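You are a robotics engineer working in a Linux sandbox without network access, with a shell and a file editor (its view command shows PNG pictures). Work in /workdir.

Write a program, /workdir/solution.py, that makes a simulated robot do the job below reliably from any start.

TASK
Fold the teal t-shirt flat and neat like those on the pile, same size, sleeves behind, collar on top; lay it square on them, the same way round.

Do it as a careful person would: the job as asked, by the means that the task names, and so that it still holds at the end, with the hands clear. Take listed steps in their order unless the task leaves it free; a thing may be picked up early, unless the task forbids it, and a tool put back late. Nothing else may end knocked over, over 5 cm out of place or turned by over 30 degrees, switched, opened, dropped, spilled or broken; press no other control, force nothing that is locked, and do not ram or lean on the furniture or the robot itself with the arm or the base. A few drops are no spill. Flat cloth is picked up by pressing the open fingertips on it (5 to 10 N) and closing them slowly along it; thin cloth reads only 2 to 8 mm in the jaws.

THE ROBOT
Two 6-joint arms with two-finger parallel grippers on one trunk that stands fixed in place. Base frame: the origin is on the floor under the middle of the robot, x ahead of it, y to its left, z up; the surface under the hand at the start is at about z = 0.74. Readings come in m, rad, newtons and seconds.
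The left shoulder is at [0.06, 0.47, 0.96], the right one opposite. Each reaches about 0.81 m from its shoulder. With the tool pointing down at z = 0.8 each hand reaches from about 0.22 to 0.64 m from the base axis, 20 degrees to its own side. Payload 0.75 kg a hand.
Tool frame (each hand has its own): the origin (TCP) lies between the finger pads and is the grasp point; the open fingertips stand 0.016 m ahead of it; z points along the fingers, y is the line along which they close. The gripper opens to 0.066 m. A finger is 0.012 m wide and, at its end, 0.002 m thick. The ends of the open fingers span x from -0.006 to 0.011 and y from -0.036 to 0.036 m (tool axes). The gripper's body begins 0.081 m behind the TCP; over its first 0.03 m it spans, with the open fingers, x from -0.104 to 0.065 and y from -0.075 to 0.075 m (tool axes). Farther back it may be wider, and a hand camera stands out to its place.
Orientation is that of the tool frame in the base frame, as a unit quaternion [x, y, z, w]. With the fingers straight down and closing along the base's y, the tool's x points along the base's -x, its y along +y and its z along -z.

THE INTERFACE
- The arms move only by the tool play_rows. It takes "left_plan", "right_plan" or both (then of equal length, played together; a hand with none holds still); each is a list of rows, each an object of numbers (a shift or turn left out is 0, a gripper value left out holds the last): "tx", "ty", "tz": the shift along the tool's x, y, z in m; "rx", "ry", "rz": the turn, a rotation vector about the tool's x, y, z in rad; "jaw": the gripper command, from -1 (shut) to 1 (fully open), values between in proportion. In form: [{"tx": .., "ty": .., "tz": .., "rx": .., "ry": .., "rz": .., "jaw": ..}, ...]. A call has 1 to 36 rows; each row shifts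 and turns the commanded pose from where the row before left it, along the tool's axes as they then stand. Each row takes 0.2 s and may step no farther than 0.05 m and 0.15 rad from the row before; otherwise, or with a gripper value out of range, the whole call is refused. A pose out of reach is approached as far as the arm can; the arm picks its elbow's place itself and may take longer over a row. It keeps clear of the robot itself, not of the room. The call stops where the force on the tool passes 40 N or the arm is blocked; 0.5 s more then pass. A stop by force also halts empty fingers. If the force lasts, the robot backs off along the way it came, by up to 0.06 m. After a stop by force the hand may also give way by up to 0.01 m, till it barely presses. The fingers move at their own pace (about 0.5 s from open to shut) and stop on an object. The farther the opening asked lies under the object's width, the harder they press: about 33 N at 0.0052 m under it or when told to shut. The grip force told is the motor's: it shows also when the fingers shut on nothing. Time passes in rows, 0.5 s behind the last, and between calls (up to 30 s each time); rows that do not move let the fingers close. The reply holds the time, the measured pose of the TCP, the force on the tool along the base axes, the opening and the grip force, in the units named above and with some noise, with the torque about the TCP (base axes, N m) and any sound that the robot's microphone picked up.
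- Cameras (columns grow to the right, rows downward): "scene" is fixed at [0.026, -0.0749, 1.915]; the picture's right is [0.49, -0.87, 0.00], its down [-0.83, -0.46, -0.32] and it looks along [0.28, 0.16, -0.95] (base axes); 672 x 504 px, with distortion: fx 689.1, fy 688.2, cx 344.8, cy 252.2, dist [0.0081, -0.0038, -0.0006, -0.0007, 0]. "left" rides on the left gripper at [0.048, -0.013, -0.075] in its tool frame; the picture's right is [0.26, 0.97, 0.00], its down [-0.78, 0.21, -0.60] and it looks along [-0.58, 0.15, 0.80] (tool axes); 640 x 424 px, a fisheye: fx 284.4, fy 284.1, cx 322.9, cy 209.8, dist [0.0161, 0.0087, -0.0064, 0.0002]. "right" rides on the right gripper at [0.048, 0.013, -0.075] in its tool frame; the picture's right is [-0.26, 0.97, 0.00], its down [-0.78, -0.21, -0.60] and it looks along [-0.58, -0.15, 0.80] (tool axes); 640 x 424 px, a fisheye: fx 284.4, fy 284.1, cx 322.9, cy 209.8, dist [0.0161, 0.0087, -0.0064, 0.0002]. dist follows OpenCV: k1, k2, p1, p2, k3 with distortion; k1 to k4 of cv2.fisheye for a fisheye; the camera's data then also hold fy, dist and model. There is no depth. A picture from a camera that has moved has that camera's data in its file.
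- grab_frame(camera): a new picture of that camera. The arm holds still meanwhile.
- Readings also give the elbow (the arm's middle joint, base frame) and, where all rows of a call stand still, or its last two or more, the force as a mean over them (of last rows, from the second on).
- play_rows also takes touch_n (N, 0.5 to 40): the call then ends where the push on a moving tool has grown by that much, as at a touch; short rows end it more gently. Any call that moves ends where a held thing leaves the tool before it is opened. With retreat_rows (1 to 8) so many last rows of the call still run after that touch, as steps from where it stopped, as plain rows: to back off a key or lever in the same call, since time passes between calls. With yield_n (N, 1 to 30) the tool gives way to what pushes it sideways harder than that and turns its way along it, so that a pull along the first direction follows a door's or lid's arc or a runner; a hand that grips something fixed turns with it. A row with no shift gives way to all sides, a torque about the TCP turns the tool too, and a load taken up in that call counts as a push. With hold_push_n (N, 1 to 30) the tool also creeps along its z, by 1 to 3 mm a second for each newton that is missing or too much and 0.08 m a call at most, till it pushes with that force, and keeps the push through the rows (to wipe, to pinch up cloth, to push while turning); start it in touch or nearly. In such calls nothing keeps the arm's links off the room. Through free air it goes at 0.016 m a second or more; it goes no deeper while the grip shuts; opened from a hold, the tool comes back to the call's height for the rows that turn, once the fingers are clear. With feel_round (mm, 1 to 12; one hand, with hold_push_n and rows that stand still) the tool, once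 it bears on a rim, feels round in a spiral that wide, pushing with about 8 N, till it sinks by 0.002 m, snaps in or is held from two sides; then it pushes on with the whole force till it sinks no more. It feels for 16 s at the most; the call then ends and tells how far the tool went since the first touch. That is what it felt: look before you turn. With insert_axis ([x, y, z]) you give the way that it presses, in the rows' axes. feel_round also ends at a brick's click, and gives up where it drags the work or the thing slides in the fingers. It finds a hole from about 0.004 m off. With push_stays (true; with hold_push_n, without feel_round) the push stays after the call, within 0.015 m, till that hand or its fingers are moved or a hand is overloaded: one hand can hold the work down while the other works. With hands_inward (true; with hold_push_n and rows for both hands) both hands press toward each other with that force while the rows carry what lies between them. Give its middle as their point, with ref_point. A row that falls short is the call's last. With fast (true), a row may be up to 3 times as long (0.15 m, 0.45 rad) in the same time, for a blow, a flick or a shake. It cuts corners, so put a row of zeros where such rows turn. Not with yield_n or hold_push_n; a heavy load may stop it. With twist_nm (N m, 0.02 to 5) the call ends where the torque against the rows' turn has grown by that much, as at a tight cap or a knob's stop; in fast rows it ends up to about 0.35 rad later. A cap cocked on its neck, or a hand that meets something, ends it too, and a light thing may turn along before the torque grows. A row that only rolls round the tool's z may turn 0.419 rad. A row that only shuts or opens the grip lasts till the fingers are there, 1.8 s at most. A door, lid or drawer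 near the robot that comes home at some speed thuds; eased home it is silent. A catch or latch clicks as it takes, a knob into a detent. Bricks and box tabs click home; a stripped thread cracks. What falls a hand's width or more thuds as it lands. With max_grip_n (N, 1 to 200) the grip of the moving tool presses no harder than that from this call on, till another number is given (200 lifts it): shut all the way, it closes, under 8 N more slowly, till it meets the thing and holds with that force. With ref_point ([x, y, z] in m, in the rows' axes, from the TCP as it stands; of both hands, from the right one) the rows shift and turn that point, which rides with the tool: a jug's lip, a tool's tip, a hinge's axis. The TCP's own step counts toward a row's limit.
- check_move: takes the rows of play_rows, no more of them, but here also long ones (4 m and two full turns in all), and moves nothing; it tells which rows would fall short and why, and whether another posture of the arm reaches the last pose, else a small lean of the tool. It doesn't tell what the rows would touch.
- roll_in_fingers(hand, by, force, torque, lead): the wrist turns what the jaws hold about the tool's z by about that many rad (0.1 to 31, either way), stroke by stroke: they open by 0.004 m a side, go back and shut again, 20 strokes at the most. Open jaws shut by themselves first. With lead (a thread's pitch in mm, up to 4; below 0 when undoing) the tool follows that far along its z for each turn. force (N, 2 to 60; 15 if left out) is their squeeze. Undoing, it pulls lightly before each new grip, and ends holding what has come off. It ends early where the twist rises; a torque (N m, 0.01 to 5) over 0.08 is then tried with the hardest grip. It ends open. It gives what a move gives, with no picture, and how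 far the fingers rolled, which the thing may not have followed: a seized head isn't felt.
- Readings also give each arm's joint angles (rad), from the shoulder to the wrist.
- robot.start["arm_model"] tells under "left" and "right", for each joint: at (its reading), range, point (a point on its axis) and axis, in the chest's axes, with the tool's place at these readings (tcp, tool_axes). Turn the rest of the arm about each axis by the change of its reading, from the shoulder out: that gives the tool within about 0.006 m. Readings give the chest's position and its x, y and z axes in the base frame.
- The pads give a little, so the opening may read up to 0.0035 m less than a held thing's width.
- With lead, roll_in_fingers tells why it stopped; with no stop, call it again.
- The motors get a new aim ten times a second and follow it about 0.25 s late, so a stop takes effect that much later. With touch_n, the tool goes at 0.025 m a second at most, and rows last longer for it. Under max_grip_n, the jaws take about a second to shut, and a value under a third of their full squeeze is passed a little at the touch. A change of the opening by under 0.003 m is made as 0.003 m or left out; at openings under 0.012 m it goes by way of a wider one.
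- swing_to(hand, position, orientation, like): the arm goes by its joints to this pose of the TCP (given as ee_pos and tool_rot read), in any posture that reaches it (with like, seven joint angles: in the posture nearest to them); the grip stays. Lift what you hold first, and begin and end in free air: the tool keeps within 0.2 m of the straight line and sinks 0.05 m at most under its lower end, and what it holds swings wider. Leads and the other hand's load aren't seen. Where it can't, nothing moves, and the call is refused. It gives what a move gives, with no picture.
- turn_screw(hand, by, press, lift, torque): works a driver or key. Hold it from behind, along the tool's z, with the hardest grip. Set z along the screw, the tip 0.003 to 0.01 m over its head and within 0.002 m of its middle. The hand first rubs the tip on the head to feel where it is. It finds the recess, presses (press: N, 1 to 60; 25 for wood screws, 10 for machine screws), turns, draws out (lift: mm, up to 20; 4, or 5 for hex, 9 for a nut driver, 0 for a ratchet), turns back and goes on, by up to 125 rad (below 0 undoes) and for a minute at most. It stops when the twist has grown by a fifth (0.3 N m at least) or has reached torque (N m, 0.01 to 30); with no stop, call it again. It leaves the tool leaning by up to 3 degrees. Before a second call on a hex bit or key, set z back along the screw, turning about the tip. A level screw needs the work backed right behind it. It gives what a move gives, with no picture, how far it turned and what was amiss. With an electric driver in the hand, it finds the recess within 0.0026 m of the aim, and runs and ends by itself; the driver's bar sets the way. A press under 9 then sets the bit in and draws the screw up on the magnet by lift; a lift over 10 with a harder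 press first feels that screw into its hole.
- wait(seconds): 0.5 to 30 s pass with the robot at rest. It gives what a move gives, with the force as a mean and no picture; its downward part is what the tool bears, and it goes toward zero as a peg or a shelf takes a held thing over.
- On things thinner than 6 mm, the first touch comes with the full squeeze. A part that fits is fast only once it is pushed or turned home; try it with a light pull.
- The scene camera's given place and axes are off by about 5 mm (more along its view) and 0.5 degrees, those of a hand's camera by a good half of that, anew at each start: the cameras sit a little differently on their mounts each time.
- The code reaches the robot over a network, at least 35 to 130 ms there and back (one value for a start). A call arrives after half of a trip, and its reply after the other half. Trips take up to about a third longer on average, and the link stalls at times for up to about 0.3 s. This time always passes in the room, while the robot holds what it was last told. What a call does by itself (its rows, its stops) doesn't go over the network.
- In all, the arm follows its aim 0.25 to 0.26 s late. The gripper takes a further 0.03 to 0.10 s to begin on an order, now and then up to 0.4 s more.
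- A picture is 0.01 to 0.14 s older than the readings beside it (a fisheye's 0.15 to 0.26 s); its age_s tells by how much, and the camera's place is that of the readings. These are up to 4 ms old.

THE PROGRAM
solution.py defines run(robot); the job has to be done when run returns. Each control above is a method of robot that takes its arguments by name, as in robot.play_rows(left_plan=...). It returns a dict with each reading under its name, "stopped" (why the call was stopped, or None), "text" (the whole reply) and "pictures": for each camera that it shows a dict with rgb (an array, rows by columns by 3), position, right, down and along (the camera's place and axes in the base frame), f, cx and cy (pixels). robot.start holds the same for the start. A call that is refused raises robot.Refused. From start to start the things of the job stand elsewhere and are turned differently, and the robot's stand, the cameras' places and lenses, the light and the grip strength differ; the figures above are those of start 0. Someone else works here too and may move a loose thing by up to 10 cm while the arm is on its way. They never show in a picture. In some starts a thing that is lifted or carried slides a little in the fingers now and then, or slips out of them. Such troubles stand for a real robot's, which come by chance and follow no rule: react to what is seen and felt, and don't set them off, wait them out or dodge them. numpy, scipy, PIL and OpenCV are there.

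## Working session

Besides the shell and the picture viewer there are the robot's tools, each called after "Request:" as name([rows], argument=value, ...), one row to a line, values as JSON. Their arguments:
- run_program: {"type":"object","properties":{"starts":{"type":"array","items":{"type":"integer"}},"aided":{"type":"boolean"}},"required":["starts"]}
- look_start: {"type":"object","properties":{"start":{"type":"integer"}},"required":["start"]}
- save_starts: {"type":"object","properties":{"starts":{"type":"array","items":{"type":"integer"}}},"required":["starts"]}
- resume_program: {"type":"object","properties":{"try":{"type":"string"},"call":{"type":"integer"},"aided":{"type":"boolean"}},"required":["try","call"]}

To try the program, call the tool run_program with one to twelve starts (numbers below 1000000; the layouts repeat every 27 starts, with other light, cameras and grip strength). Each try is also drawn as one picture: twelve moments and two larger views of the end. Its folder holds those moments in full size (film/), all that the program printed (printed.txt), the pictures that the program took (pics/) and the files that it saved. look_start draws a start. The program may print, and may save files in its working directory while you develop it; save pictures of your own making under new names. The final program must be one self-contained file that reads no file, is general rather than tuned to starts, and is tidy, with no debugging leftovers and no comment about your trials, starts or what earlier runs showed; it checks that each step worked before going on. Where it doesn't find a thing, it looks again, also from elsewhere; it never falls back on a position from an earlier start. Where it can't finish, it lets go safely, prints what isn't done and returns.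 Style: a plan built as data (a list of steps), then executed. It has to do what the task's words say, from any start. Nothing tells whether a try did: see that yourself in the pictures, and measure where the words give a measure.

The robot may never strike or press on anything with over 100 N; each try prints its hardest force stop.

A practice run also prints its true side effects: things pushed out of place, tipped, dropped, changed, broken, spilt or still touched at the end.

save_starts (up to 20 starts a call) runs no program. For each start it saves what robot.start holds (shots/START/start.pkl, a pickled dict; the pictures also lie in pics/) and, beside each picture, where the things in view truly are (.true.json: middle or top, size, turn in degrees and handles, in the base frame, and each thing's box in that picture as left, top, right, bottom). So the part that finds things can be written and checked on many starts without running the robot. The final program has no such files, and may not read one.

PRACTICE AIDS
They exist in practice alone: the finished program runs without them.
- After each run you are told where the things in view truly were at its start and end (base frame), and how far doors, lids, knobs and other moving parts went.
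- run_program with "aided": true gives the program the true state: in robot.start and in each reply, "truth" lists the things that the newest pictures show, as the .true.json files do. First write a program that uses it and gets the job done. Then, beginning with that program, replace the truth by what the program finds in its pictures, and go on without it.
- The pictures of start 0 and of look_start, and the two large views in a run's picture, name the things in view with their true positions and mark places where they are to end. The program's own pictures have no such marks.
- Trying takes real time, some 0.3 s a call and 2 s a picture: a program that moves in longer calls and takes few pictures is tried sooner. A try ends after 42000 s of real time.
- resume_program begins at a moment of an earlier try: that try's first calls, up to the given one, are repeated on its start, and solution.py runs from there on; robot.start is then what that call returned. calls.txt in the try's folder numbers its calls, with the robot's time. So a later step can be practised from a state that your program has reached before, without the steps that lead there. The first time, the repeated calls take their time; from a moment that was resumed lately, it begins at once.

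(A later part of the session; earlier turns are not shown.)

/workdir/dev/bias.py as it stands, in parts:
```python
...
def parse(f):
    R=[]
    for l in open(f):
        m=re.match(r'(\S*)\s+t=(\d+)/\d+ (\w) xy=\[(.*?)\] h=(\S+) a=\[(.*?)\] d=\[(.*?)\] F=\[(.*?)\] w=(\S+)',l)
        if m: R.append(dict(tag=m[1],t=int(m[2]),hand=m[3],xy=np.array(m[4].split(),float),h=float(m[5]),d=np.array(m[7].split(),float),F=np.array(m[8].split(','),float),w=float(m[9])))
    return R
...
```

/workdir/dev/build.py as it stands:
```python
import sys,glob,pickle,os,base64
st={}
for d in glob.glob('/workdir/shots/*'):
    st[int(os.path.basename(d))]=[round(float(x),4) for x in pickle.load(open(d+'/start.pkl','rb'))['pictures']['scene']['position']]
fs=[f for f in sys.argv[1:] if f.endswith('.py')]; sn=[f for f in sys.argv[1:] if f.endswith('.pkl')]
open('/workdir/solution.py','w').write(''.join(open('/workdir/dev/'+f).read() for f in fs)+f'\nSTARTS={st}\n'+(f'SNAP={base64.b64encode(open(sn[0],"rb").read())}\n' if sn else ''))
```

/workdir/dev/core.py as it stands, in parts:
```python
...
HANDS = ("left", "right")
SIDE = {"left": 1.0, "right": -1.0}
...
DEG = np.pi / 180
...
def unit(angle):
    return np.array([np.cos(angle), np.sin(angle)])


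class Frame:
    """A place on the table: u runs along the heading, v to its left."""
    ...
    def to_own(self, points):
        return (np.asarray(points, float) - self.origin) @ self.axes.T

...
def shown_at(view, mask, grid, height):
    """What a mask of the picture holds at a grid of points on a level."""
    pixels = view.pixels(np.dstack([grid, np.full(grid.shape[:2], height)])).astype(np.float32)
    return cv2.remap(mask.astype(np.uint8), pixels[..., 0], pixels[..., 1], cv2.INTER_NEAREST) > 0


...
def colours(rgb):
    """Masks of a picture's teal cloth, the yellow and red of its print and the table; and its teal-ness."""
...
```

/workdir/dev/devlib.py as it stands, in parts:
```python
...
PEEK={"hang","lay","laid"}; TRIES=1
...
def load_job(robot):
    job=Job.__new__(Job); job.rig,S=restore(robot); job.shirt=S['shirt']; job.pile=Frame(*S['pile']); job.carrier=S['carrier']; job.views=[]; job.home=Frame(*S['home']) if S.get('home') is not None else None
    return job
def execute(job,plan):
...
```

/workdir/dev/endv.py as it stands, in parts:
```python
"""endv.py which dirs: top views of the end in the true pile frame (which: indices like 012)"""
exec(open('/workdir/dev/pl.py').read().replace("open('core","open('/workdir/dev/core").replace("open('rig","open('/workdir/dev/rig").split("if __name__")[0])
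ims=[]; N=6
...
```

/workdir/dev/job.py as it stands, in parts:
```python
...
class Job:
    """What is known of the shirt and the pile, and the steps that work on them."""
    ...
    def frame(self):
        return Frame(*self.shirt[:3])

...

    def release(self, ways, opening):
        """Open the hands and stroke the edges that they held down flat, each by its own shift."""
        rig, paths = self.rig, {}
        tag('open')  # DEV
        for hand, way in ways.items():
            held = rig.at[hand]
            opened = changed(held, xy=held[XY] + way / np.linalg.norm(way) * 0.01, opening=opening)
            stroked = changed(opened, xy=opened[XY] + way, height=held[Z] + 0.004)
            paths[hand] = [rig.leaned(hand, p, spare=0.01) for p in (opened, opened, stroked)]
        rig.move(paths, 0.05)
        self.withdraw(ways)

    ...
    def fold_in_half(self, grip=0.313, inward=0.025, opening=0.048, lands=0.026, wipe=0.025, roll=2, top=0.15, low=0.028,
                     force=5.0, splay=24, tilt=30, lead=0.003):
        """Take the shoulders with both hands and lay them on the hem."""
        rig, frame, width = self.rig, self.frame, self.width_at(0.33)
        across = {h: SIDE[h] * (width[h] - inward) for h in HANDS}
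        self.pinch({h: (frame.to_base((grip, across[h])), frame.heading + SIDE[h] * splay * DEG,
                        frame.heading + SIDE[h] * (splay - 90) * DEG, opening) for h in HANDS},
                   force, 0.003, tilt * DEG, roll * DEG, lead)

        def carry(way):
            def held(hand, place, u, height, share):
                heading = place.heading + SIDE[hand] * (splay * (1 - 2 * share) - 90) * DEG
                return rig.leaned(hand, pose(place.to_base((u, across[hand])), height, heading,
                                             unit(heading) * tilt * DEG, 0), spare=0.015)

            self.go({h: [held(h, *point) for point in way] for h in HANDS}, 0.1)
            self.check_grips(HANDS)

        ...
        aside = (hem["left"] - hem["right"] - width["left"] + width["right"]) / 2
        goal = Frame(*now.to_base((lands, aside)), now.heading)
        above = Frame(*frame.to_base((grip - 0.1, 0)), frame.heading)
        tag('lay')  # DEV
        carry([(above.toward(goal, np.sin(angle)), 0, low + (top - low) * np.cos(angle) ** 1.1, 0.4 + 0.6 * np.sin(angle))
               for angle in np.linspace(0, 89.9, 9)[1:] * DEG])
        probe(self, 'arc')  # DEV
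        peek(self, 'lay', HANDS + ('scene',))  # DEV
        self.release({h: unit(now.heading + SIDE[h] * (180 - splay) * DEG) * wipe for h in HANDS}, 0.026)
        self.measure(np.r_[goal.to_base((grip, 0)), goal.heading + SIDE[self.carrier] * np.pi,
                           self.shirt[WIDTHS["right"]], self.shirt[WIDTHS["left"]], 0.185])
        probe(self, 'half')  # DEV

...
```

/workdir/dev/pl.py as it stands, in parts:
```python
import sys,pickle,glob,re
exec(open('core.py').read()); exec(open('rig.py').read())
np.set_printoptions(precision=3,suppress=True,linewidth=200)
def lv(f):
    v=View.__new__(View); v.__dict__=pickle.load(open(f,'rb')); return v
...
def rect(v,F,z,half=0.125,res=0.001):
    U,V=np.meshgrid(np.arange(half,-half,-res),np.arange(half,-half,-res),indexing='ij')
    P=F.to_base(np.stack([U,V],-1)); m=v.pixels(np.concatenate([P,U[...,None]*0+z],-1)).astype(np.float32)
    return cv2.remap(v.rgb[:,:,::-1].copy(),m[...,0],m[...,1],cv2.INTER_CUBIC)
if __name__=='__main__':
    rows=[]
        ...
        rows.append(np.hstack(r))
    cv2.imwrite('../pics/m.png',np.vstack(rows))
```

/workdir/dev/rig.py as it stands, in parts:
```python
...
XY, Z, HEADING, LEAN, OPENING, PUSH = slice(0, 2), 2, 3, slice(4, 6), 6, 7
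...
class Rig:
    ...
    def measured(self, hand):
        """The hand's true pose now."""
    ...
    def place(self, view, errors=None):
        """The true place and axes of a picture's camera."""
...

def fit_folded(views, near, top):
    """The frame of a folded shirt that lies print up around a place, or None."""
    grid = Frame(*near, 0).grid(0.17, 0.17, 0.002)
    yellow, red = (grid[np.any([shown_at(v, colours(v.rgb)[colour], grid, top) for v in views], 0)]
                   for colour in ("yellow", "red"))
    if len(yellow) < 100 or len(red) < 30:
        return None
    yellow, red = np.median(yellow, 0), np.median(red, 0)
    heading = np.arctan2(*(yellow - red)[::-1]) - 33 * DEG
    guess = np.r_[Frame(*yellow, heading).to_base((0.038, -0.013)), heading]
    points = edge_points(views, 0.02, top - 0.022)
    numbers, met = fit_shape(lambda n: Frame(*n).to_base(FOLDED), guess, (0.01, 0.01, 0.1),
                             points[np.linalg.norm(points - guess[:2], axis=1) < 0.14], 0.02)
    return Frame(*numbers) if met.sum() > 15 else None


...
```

View /workdir/pics/m.png

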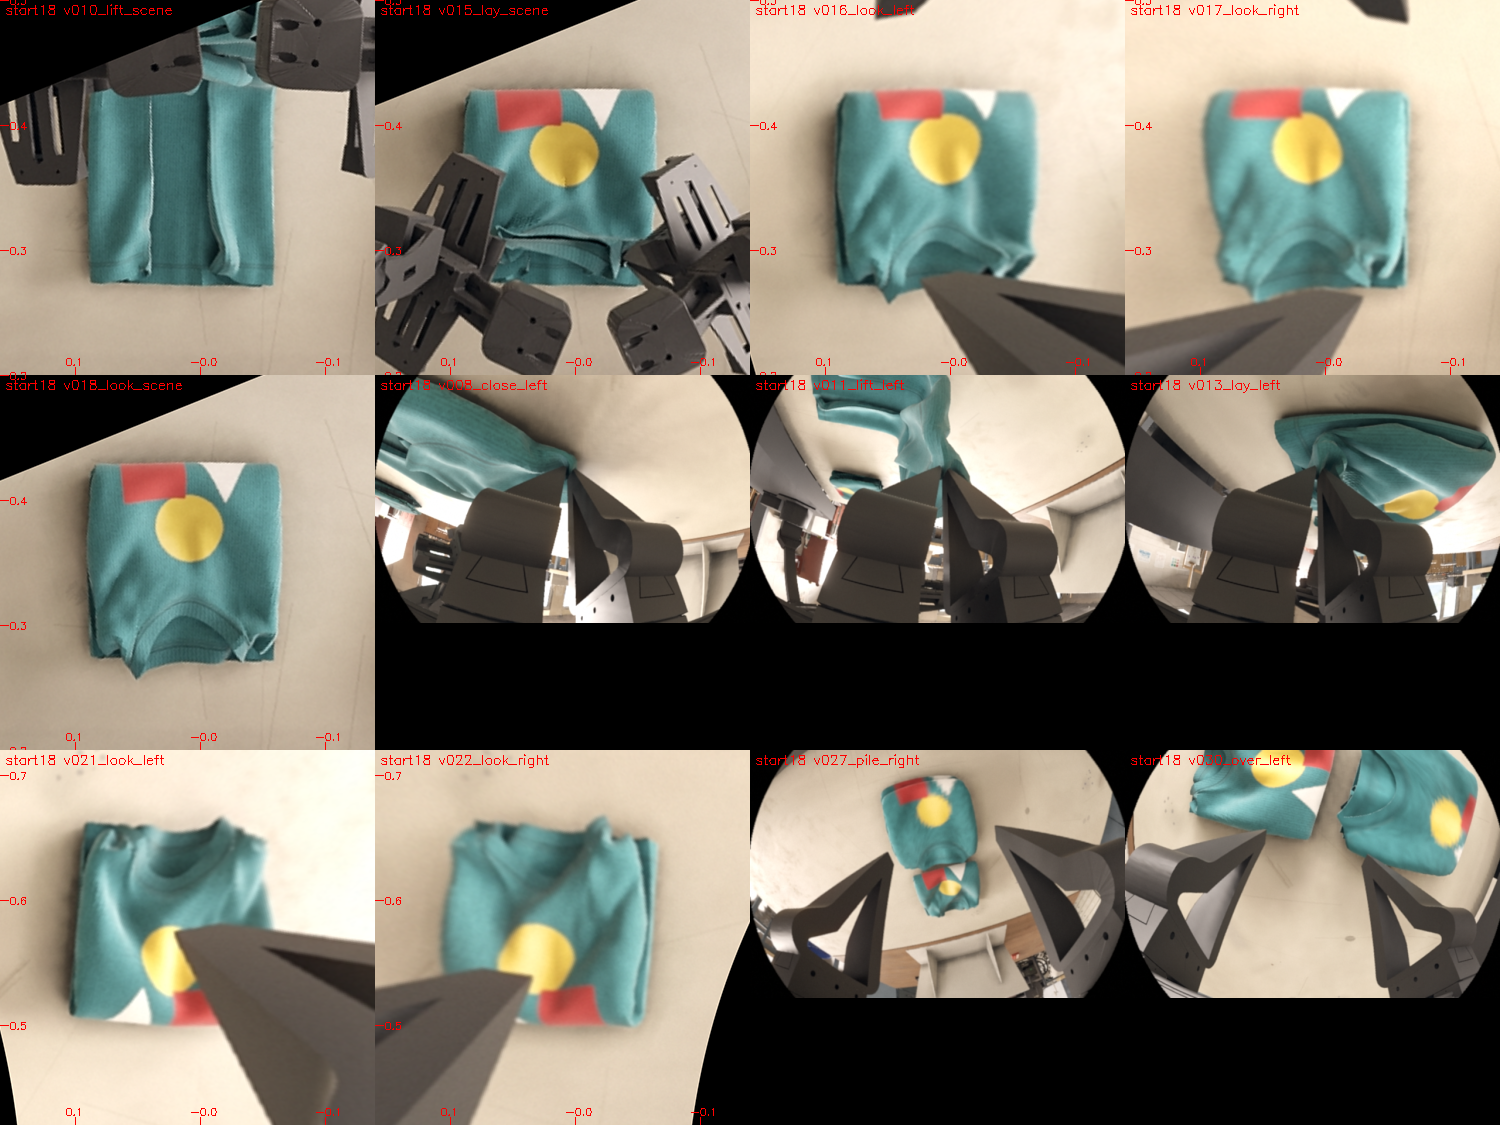

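```bash
cd /workdir/dev && python3 - <<'E'
r=open('rig.py').read()
r=r.replace('''def fit_folded(views, near, top):
    """The frame of a folded shirt that lies print up around a place, or None."""
    grid = Frame(*near, 0).grid(0.17, 0.17, 0.002)
    yellow, red = (grid[np.any([shown_at(v, colours(v.rgb)[colour], grid, top) for v in views], 0)]
                   for colour in ("yellow", "red"))
    if len(yellow) < 100 or len(red) < 30:
        return None
    yellow, red = np.median(yellow, 0), np.median(red, 0)
''','''def patch_near(views, colour, near, top, radius, least):
    """The middle of the patch of a colour, of at least some area, that lies nearest to a place; or None."""
    grid = Frame(*near, 0).grid(radius, radius, 0.002)
    seen = np.any([shown_at(view, colours(view.rgb)[colour], grid, top) for view in views], 0)
    count, labels = cv2.connectedComponents(seen.astype(np.uint8))
    patches = [grid[labels == k] for k in range(1, count)]
    return min((np.median(patch, 0) for patch in patches if len(patch) * 0.002 ** 2 > least),
               key=lambda middle: np.linalg.norm(middle - near), default=None)


def fit_folded(views, near, top):
    """The frame of a folded shirt that lies print up around a place, or None."""
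    yellow = patch_near(views, "yellow", near, top, 0.17, 6e-4)
    red = None if yellow is None else patch_near(views, "red", yellow, top, 0.085, 2e-4)
    if red is None:
        return None
''')
r=r.replace("heading = np.arctan2(*(yellow - red)[::-1]) - 33 * DEG","heading = np.arctan2(*(Frame(0, 0, 33 * DEG).to_own(yellow - red))[::-1])")
open('rig.py','w').write(r)
j=open('job.py').read()
j=j.replace("tilt=30, lead=0.003):","tilt=30, lead=0.003, taut=0.003, back=0, stroke=0.004, part=0.026):")
j=j.replace('''                   force, 0.003, tilt * DEG, roll * DEG, lead)
''','''                   force, 0.003, tilt * DEG, roll * DEG, lead)
        across = {h: frame.to_own(rig.measured(h)[XY])[1] + SIDE[h] * taut for h in HANDS}
''')
j=j.replace("unit(heading) * tilt * DEG, 0), spare=0.015)","unit(heading) * tilt * DEG + place.axes[0] * back * DEG * share ** 2, 0), spare=0.015)")
j=j.replace("(180 - splay) * DEG) * wipe for h in HANDS}, 0.026)","(180 - splay) * DEG) * wipe for h in HANDS}, part, stroke)")
j=j.replace("def release(self, ways, opening):","def release(self, ways, opening, rise=0.004):").replace("height=held[Z] + 0.004)","height=held[Z] + rise)")
open('job.py','w').write(j)
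E
cat > e24.py <<'E'

def run(robot):
    job=load_job(robot); PEEK.clear()
    execute(job,[('half',Job.fold_in_half,VAR)])
E
grep -n "SNAP near" ../runs/032_start18/log.txt; awk '$2>218 && $2<229' ../runs/032_start18/calls.txt
cat > var.sh <<'E'
#!/bin/bash
# var.sh eN.py snap 'dict(...)'
cd /workdir/dev && python3 build.py core.py rig.py devlib.py job.py $1 $2 && echo "VAR=$3" >> /workdir/solution.py && python3 -c "import ast;ast.parse(open('/workdir/solution.py').read())"
E
chmod +x var.sh; ./var.sh e24.py ../runs/032_start18/snap_near.pkl "dict(low=0.018,stroke=-0.002,wipe=0.04,lands=0.03)"
```

```text
18:SNAP near 223.0
157 218.7 s play_rows
158 219.8 s wait
159 219.9 s grab_frame
160 223.0 s play_rows
161 223.1 s grab_frame
162 223.6 s grab_frame
163 227.6 s play_rows
164 228.7 s wait
165 228.8 s grab_frame
```

Request:
resume_program(try="032_start18", call=162, aided=true)

```text
start 18: the program ran to its end; ended at 263 s after 31 calls; force stops 0; side effects: none; picture: runs/033_start18/film.png
truly, at the start (base frame, m): teal t-shirt middle [0.399, 0.023, 0.742], its own corners (two of the hem, then the upper outer ends) [[0.234, -0.133, 0.742], [0.202, 0.135, 0.745], [0.46, 0.242, 0.743], [0.511, -0.174, 0.743]], the middle of its top edge [0.558, 0.043, 0.742], 100% lying open; folded teal t-shirt middle [0.328, -0.321, 0.77], turned -83.0 degrees; folded teal t-shirt middle [0.328, -0.326, 0.75], turned -86.0 degrees
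truly, at the end (base frame, m): teal t-shirt middle [0.35, 0.015, 0.753], its own corners (two of the hem, then the upper outer ends) [[0.273, -0.013, 0.753], [0.276, 0.039, 0.754], [0.306, 0.015, 0.75], [0.34, 0.041, 0.76]], the middle of its top edge [0.276, 0.007, 0.753], 27% lying open; folded teal t-shirt middle [0.328, -0.321, 0.77], turned -83.0 degrees; folded teal t-shirt middle [0.328, -0.326, 0.75], turned -86.0 degrees
```

```bash
cd /workdir/dev && ./var.sh e24.py ../runs/032_start18/snap_near.pkl "dict(low=0.032,back=45,stroke=0.0,wipe=0.03,lands=0.018,part=0.03)"
```

```text
(no output)
```

Request:
resume_program(try="032_start18", call=162, aided=true)

```text
start 18: the program ran to its end; ended at 265 s after 30 calls; force stops 0; side effects: none; picture: runs/034_start18/film.png
truly, at the start (base frame, m): teal t-shirt middle [0.399, 0.023, 0.742], its own corners (two of the hem, then the upper outer ends) [[0.234, -0.133, 0.742], [0.202, 0.135, 0.745], [0.46, 0.242, 0.743], [0.511, -0.174, 0.743]], the middle of its top edge [0.558, 0.043, 0.742], 100% lying open; folded teal t-shirt middle [0.328, -0.321, 0.77], turned -83.0 degrees; folded teal t-shirt middle [0.328, -0.326, 0.75], turned -86.0 degrees
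truly, at the end (base frame, m): teal t-shirt middle [0.347, 0.013, 0.754], its own corners (two of the hem, then the upper outer ends) [[0.275, -0.015, 0.752], [0.278, 0.039, 0.755], [0.322, -0.003, 0.747], [0.34, 0.037, 0.758]], the middle of its top edge [0.264, 0.003, 0.748], 28% lying open; folded teal t-shirt middle [0.328, -0.321, 0.77], turned -83.0 degrees; folded teal t-shirt middle [0.328, -0.326, 0.75], turned -86.0 degrees
TROUBLE half a move was cut short
```

```bash
cd /workdir/dev && ./var.sh e24.py ../runs/032_start18/snap_near.pkl "dict(low=0.022,stroke=-0.002,wipe=0.03,grip=0.324,inward=0.019,opening=0.034,lands=0.016)"
```

```text
(no output)
```

Request:
resume_program(try="032_start18", call=162, aided=true)

```text
start 18: the program ran to its end; ended at 257 s after 22 calls; force stops 0; side effects: none; picture: runs/035_start18/film.png
truly, at the start (base frame, m): teal t-shirt middle [0.399, 0.023, 0.742], its own corners (two of the hem, then the upper outer ends) [[0.234, -0.133, 0.742], [0.202, 0.135, 0.745], [0.46, 0.242, 0.743], [0.511, -0.174, 0.743]], the middle of its top edge [0.558, 0.043, 0.742], 100% lying open; folded teal t-shirt middle [0.328, -0.321, 0.77], turned -83.0 degrees; folded teal t-shirt middle [0.328, -0.326, 0.75], turned -86.0 degrees
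truly, at the end (base frame, m): teal t-shirt middle [0.444, 0.018, 0.747], its own corners (two of the hem, then the upper outer ends) [[0.279, -0.015, 0.755], [0.281, 0.042, 0.758], [0.534, -0.025, 0.754], [0.527, 0.068, 0.748]], the middle of its top edge [0.597, 0.017, 0.742], 52% lying open; folded teal t-shirt middle [0.328, -0.321, 0.77], turned -83.0 degrees; folded teal t-shirt middle [0.328, -0.326, 0.75], turned -86.0 degrees
TROUBLE half the right hand has no cloth
```

```bash
cd /workdir/runs && for n in 033 034 035; do grep -E "^(close|lay|open|found|PROBE half|TROU|     \|)" ${n}_start18/log.txt | cut -c1-170; done; python3 ../dev/vm.py 3 crop=0.22,0.47,-0.11,0.14 z=0.76 03[345]_start18/v*_look_scene.pkl $(ls 03[345]_start18/v*_look_left.pkl | sed 's/$/:o/')
```

```text
close    t=237/87 l xy=[0.576 0.072] h=2.6 a=[-64.  12. -28.] d=[5.6 5.2 0.8] F=[8.7, -4.6, 3.5] w=4.1 g=6
close    t=237/87 r xy=[ 0.579 -0.038] h=2.6 a=[67. 14. 38.] d=[ 7.4 -7.3  1.9] F=[8.1, 4.0, 2.1] w=3.7 g=8
lay      t=247/158 l xy=[0.3   0.063] h=20.5 a=[-113.  -11.  -28.] d=[ 0.6 -2.8  2.3] F=[0.7, -0.4, 2.3] w=3.3 g=4
lay      t=247/158 r xy=[ 0.304 -0.051] h=21.2 a=[116. -12.  27.] d=[ 2.  -0.1  3.1] F=[1.4, -0.1, 2.9] w=3.3 g=7
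open     t=249/176 l xy=[0.254 0.082] h=14.4 a=[-113.  -11.  -27.] d=[ 0.5 -2.9 -1.7] F=[3.4, -4.3, -3.2] w=25.9 g=0
open     t=249/176 r xy=[ 0.259 -0.073] h=13.4 a=[115. -12.  27.] d=[ 2.3 -1.1 -2.7] F=[3.3, 3.8, -3.9] w=25.9 g=0
found (0.614,0.009,-179.6) [ 64.  76.  89.  84. 186.] 231 271
PROBE half (341,20,13) (337,-31,14) (307,-7,10) (273,-33,20) (338,0,13) top 35
close    t=237/40 l xy=[0.576 0.073] h=2.9 a=[-64.  12. -28.] d=[6.2 5.  2.1] F=[8.1, -3.8, 4.1] w=3.7 g=6
close    t=237/40 r xy=[ 0.58  -0.038] h=2.5 a=[66. 14. 38.] d=[ 8.7 -7.3  1.6] F=[9.5, 4.6, 3.0] w=3.7 g=7
lay      t=247/114 l xy=[0.299 0.067] h=58.6 a=[-112.   33.  -27.] d=[10.5 -0.4 26.5] F=[-0.2, -0.6, 2.8] w=3.7 g=6
lay      t=247/114 r xy=[ 0.298 -0.052] h=54.3 a=[114.  33.  28.] d=[ 7.1 -2.2 22.2] F=[1.4, 0.4, 3.2] w=3.3 g=6
     | left hand out of reach, approached as far as the arm can: row 14 (row 14: the arm would meet the robot's body; short by 0.007 m and 0.017 rad)
TROUBLE a move was cut short
lay      t=248/122 l xy=[0.299 0.067] h=57.4 a=[-112.   33.  -27.] d=[-0.2  0.  37.4] F=[0.8, -0.5, 3.0] w=3.7 g=6
lay      t=248/122 r xy=[ 0.299 -0.054] h=37.4 a=[114.  33.  28.] d=[ 0.9 -2.2 17.4] F=[-1.1, -2.9, 2.7] w=3.3 g=6
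     | left hand out of reach, approached as far as the arm can: row 1 (row 1: the arm would meet the robot's body; short by 0.014 m and 0.0 rad)
lay      t=249/129 l xy=[0.3   0.068] h=56.8 a=[-112.   33.  -27.] d=[ 0.8  1.1 -0.7] F=[0.3, 1.7, 1.4] w=30.0 g=0
lay      t=249/129 r xy=[ 0.299 -0.054] h=36.9 a=[114.  33.  28.] d=[-0.2  0.1 -0.5] F=[-0.4, -2.8, 3.1] w=29.6 g=0
     | right hand out of reach, approached as far as the arm can: row 1 (row 1: the arm would meet the robot's body; short by 0.015 m and 0.0 rad)
found (0.269,-0.009,2.8) [ 94.  81.  66.  55. -10.] 133 293
close    t=237/41 l xy=[0.586 0.078] h=2.7 a=[-64.  12. -27.] d=[4.  4.8 0.3] F=[9.8, -3.7, 4.0] w=1.9 g=33
close    t=237/41 r xy=[ 0.59  -0.043] h=2.5 a=[67. 15. 39.] d=[ 6.8 -5.7  1.2] F=[9.5, 4.1, 3.3] w=0.0 g=26
TROUBLE the right hand has no cloth
close    t=238/49 l xy=[0.586 0.077] h=3.5 a=[-64.  12. -28.] d=[3.8 3.6 1.1] F=[5.4, -2.3, -0.5] w=1.9 g=32
close    t=238/49 r xy=[ 0.588 -0.041] h=2.9 a=[66. 15. 39.] d=[ 5.  -4.3  1.6] F=[8.9, 5.0, -2.0] w=0.0 g=26
close    t=240/56 l xy=[0.583 0.075] h=2.8 a=[-64.  11. -28.] d=[1.2 1.7 0.4] F=[-0.6, 1.2, -0.8] w=29.6 g=0
close    t=240/56 r xy=[ 0.587 -0.04 ] h=2.7 a=[67. 15. 40.] d=[ 3.6 -2.8  1.4] F=[2.3, 1.7, -2.0] w=30.0 g=0
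found (0.273,0.000,0.7) [ 86.  88.  64.  55. -10.] 327 402
```

View /workdir/pics/m.png

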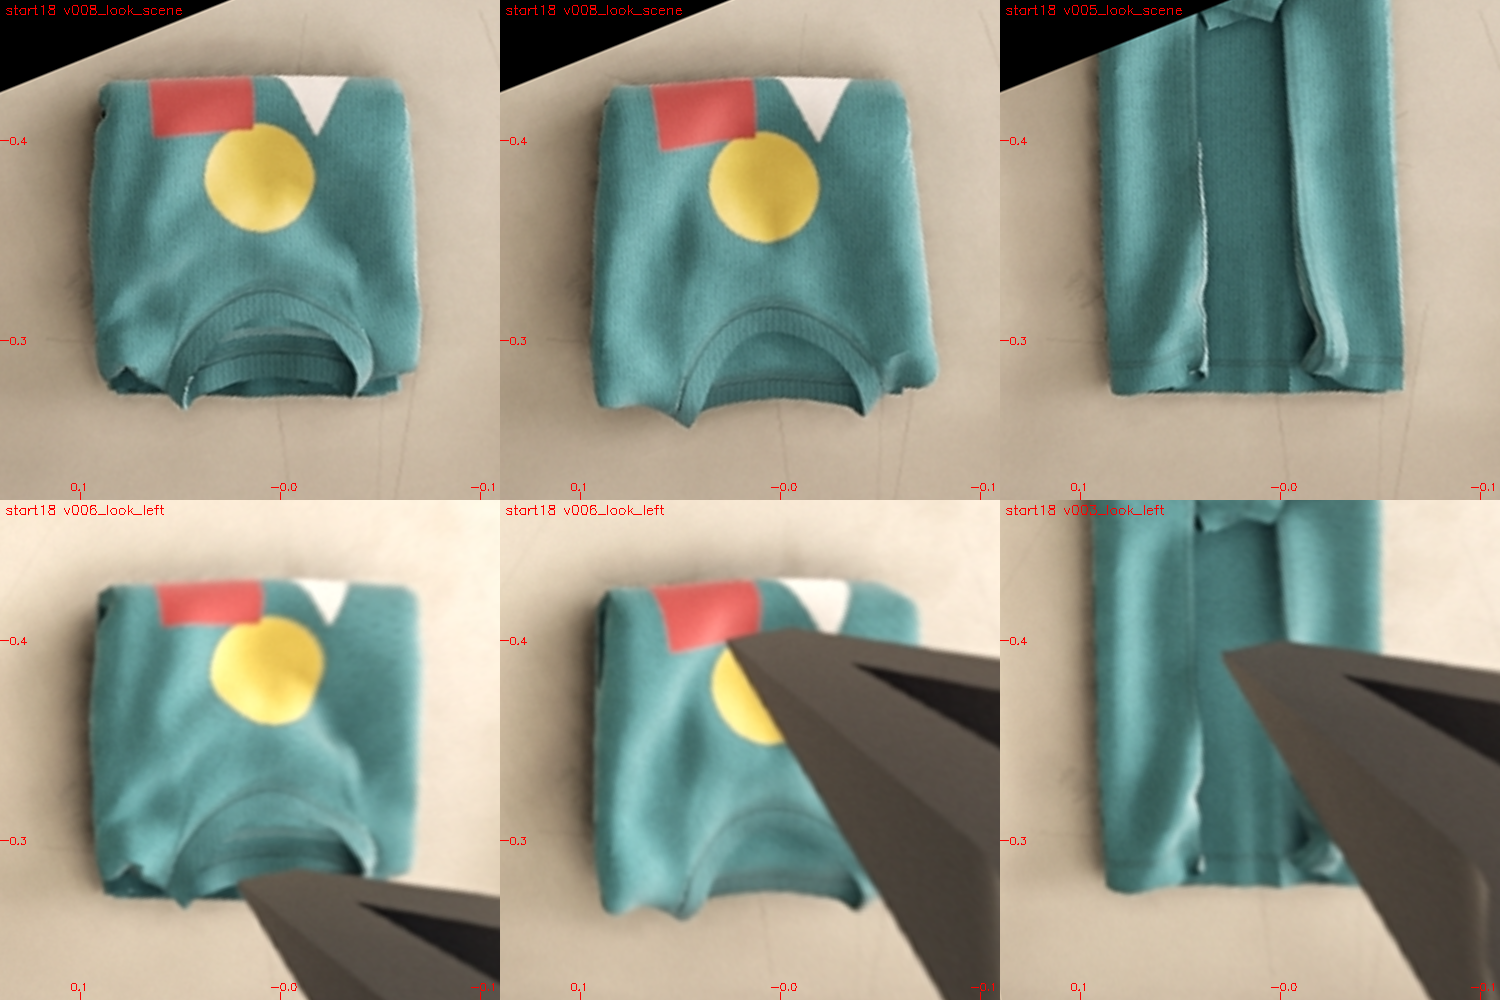

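```bash
cd /workdir/runs && python3 - <<'E'
exec(open('/workdir/dev/pl.py').read().replace("open('core","open('/workdir/dev/core").replace("open('rig","open('/workdir/dev/rig").split("if __name__")[0])
import os
seen={}
for d in sorted(glob.glob('0*_start*')):
    s=int(d.split('start')[1]); f=sorted(glob.glob(d+'/v0[12]*_survey_right.pkl'))
    if f and len(f)>8: seen[s%27]=f[-1]
print(sorted(seen))
ims=[]
for s in sorted(seen):
    v=lv(seen[s]); im=rect(v,Frame(0.48,-0.40,0),0.74,half=0.36,res=0.003)[:240,:240].copy(); cv2.putText(im,str(s),(3,14),0,0.5,(0,0,255)); ims.append(im)
while len(ims)%7: ims.append(ims[0]*0)
cv2.imwrite('../pics/m.png',np.vstack([np.hstack(ims[i:i+7]) for i in range(0,len(ims),7)]))
E
```

```text
[]Traceback (most recent call last):
  File "<stdin>", line 12, in <module>
    return _nx.concatenate(arrs, 0, dtype=dtype, casting=casting)
           ~~~~~~~~~~~~~~~^^^^^^^^^^^^^^^^^^^^^^^^^^^^^^^^^^^^^^^
ValueError: need at least one array to concatenate
```

View /workdir/pics/m.png

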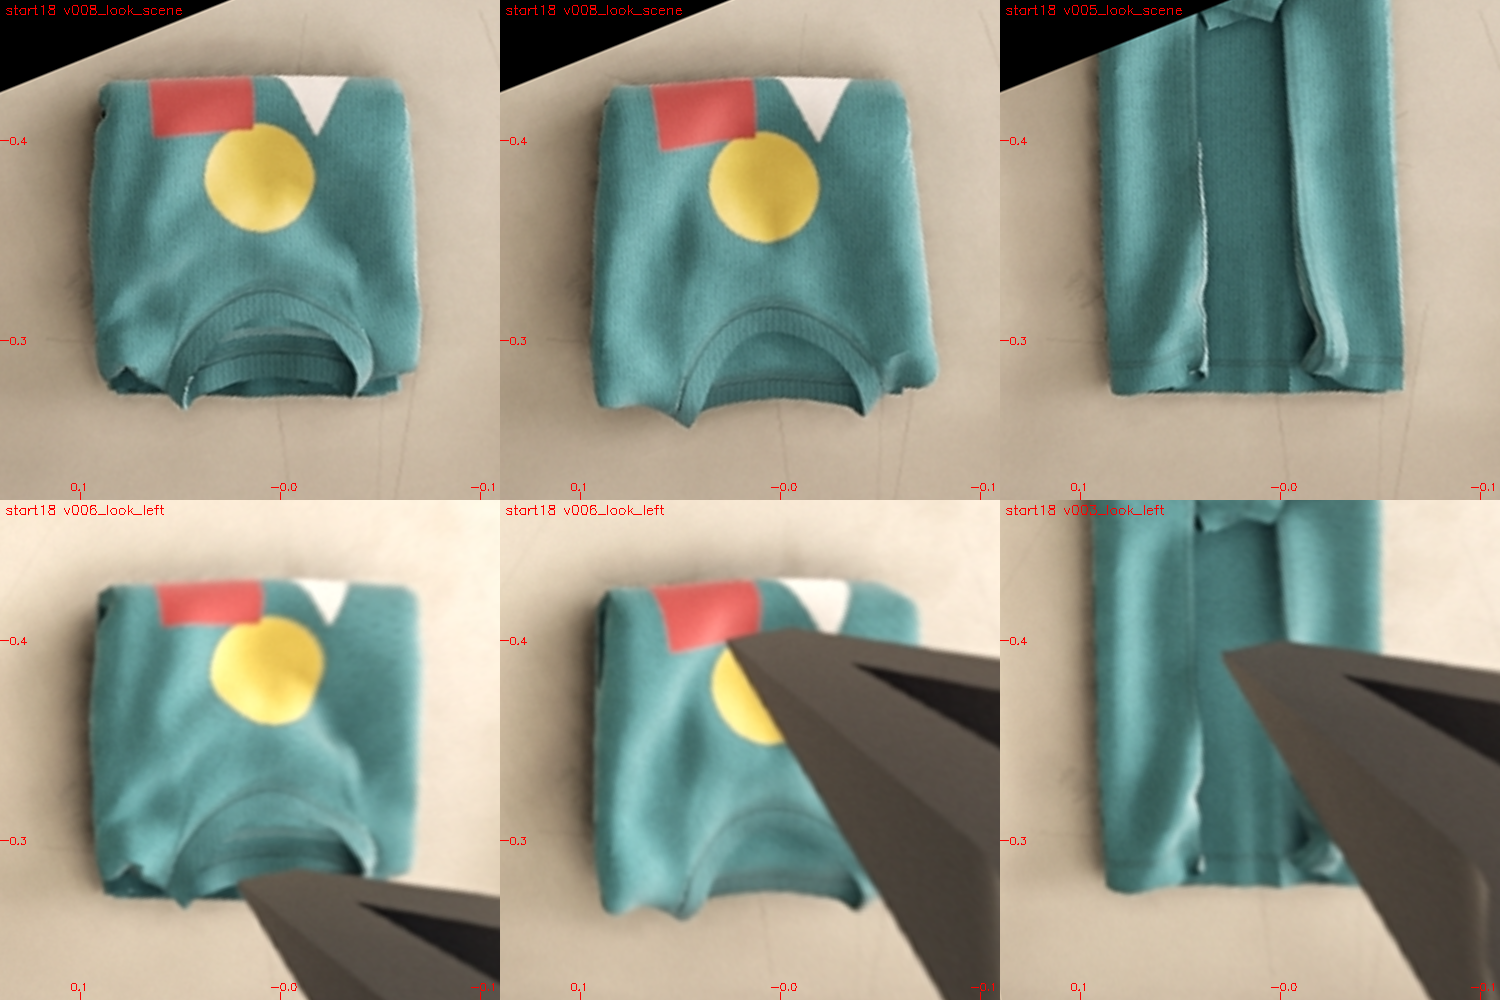

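```bash
cd /workdir/runs && python3 - <<'E'
exec(open('/workdir/dev/pl.py').read().replace("open('core","open('/workdir/dev/core").replace("open('rig","open('/workdir/dev/rig").split("if __name__")[0])
import os
seen={}
for d in sorted(glob.glob('0*_start*')):
    s=int(d.split('start')[1]); f=sorted(glob.glob(d+'/v0[12]*_survey_right.pkl'))
    if f: seen[s%27]=f[-1]
print(sorted(seen))
ims=[]
for s in sorted(seen):
    v=lv(seen[s]); im=rect(v,Frame(0.48,-0.40,0),0.74,half=0.36,res=0.0036)[:200,:200].copy(); cv2.putText(im,str(s),(3,14),0,0.5,(0,0,255)); ims.append(im)
while len(ims)%6: ims.append(ims[0]*0)
cv2.imwrite('../pics/m.png',np.vstack([np.hstack(ims[i:i+6]) for i in range(0,len(ims),6)]))
E
```

```text
[0, 1, 2, 3, 4, 7, 9, 10, 12, 14, 18, 19, 21, 22, 23, 24, 26]
```

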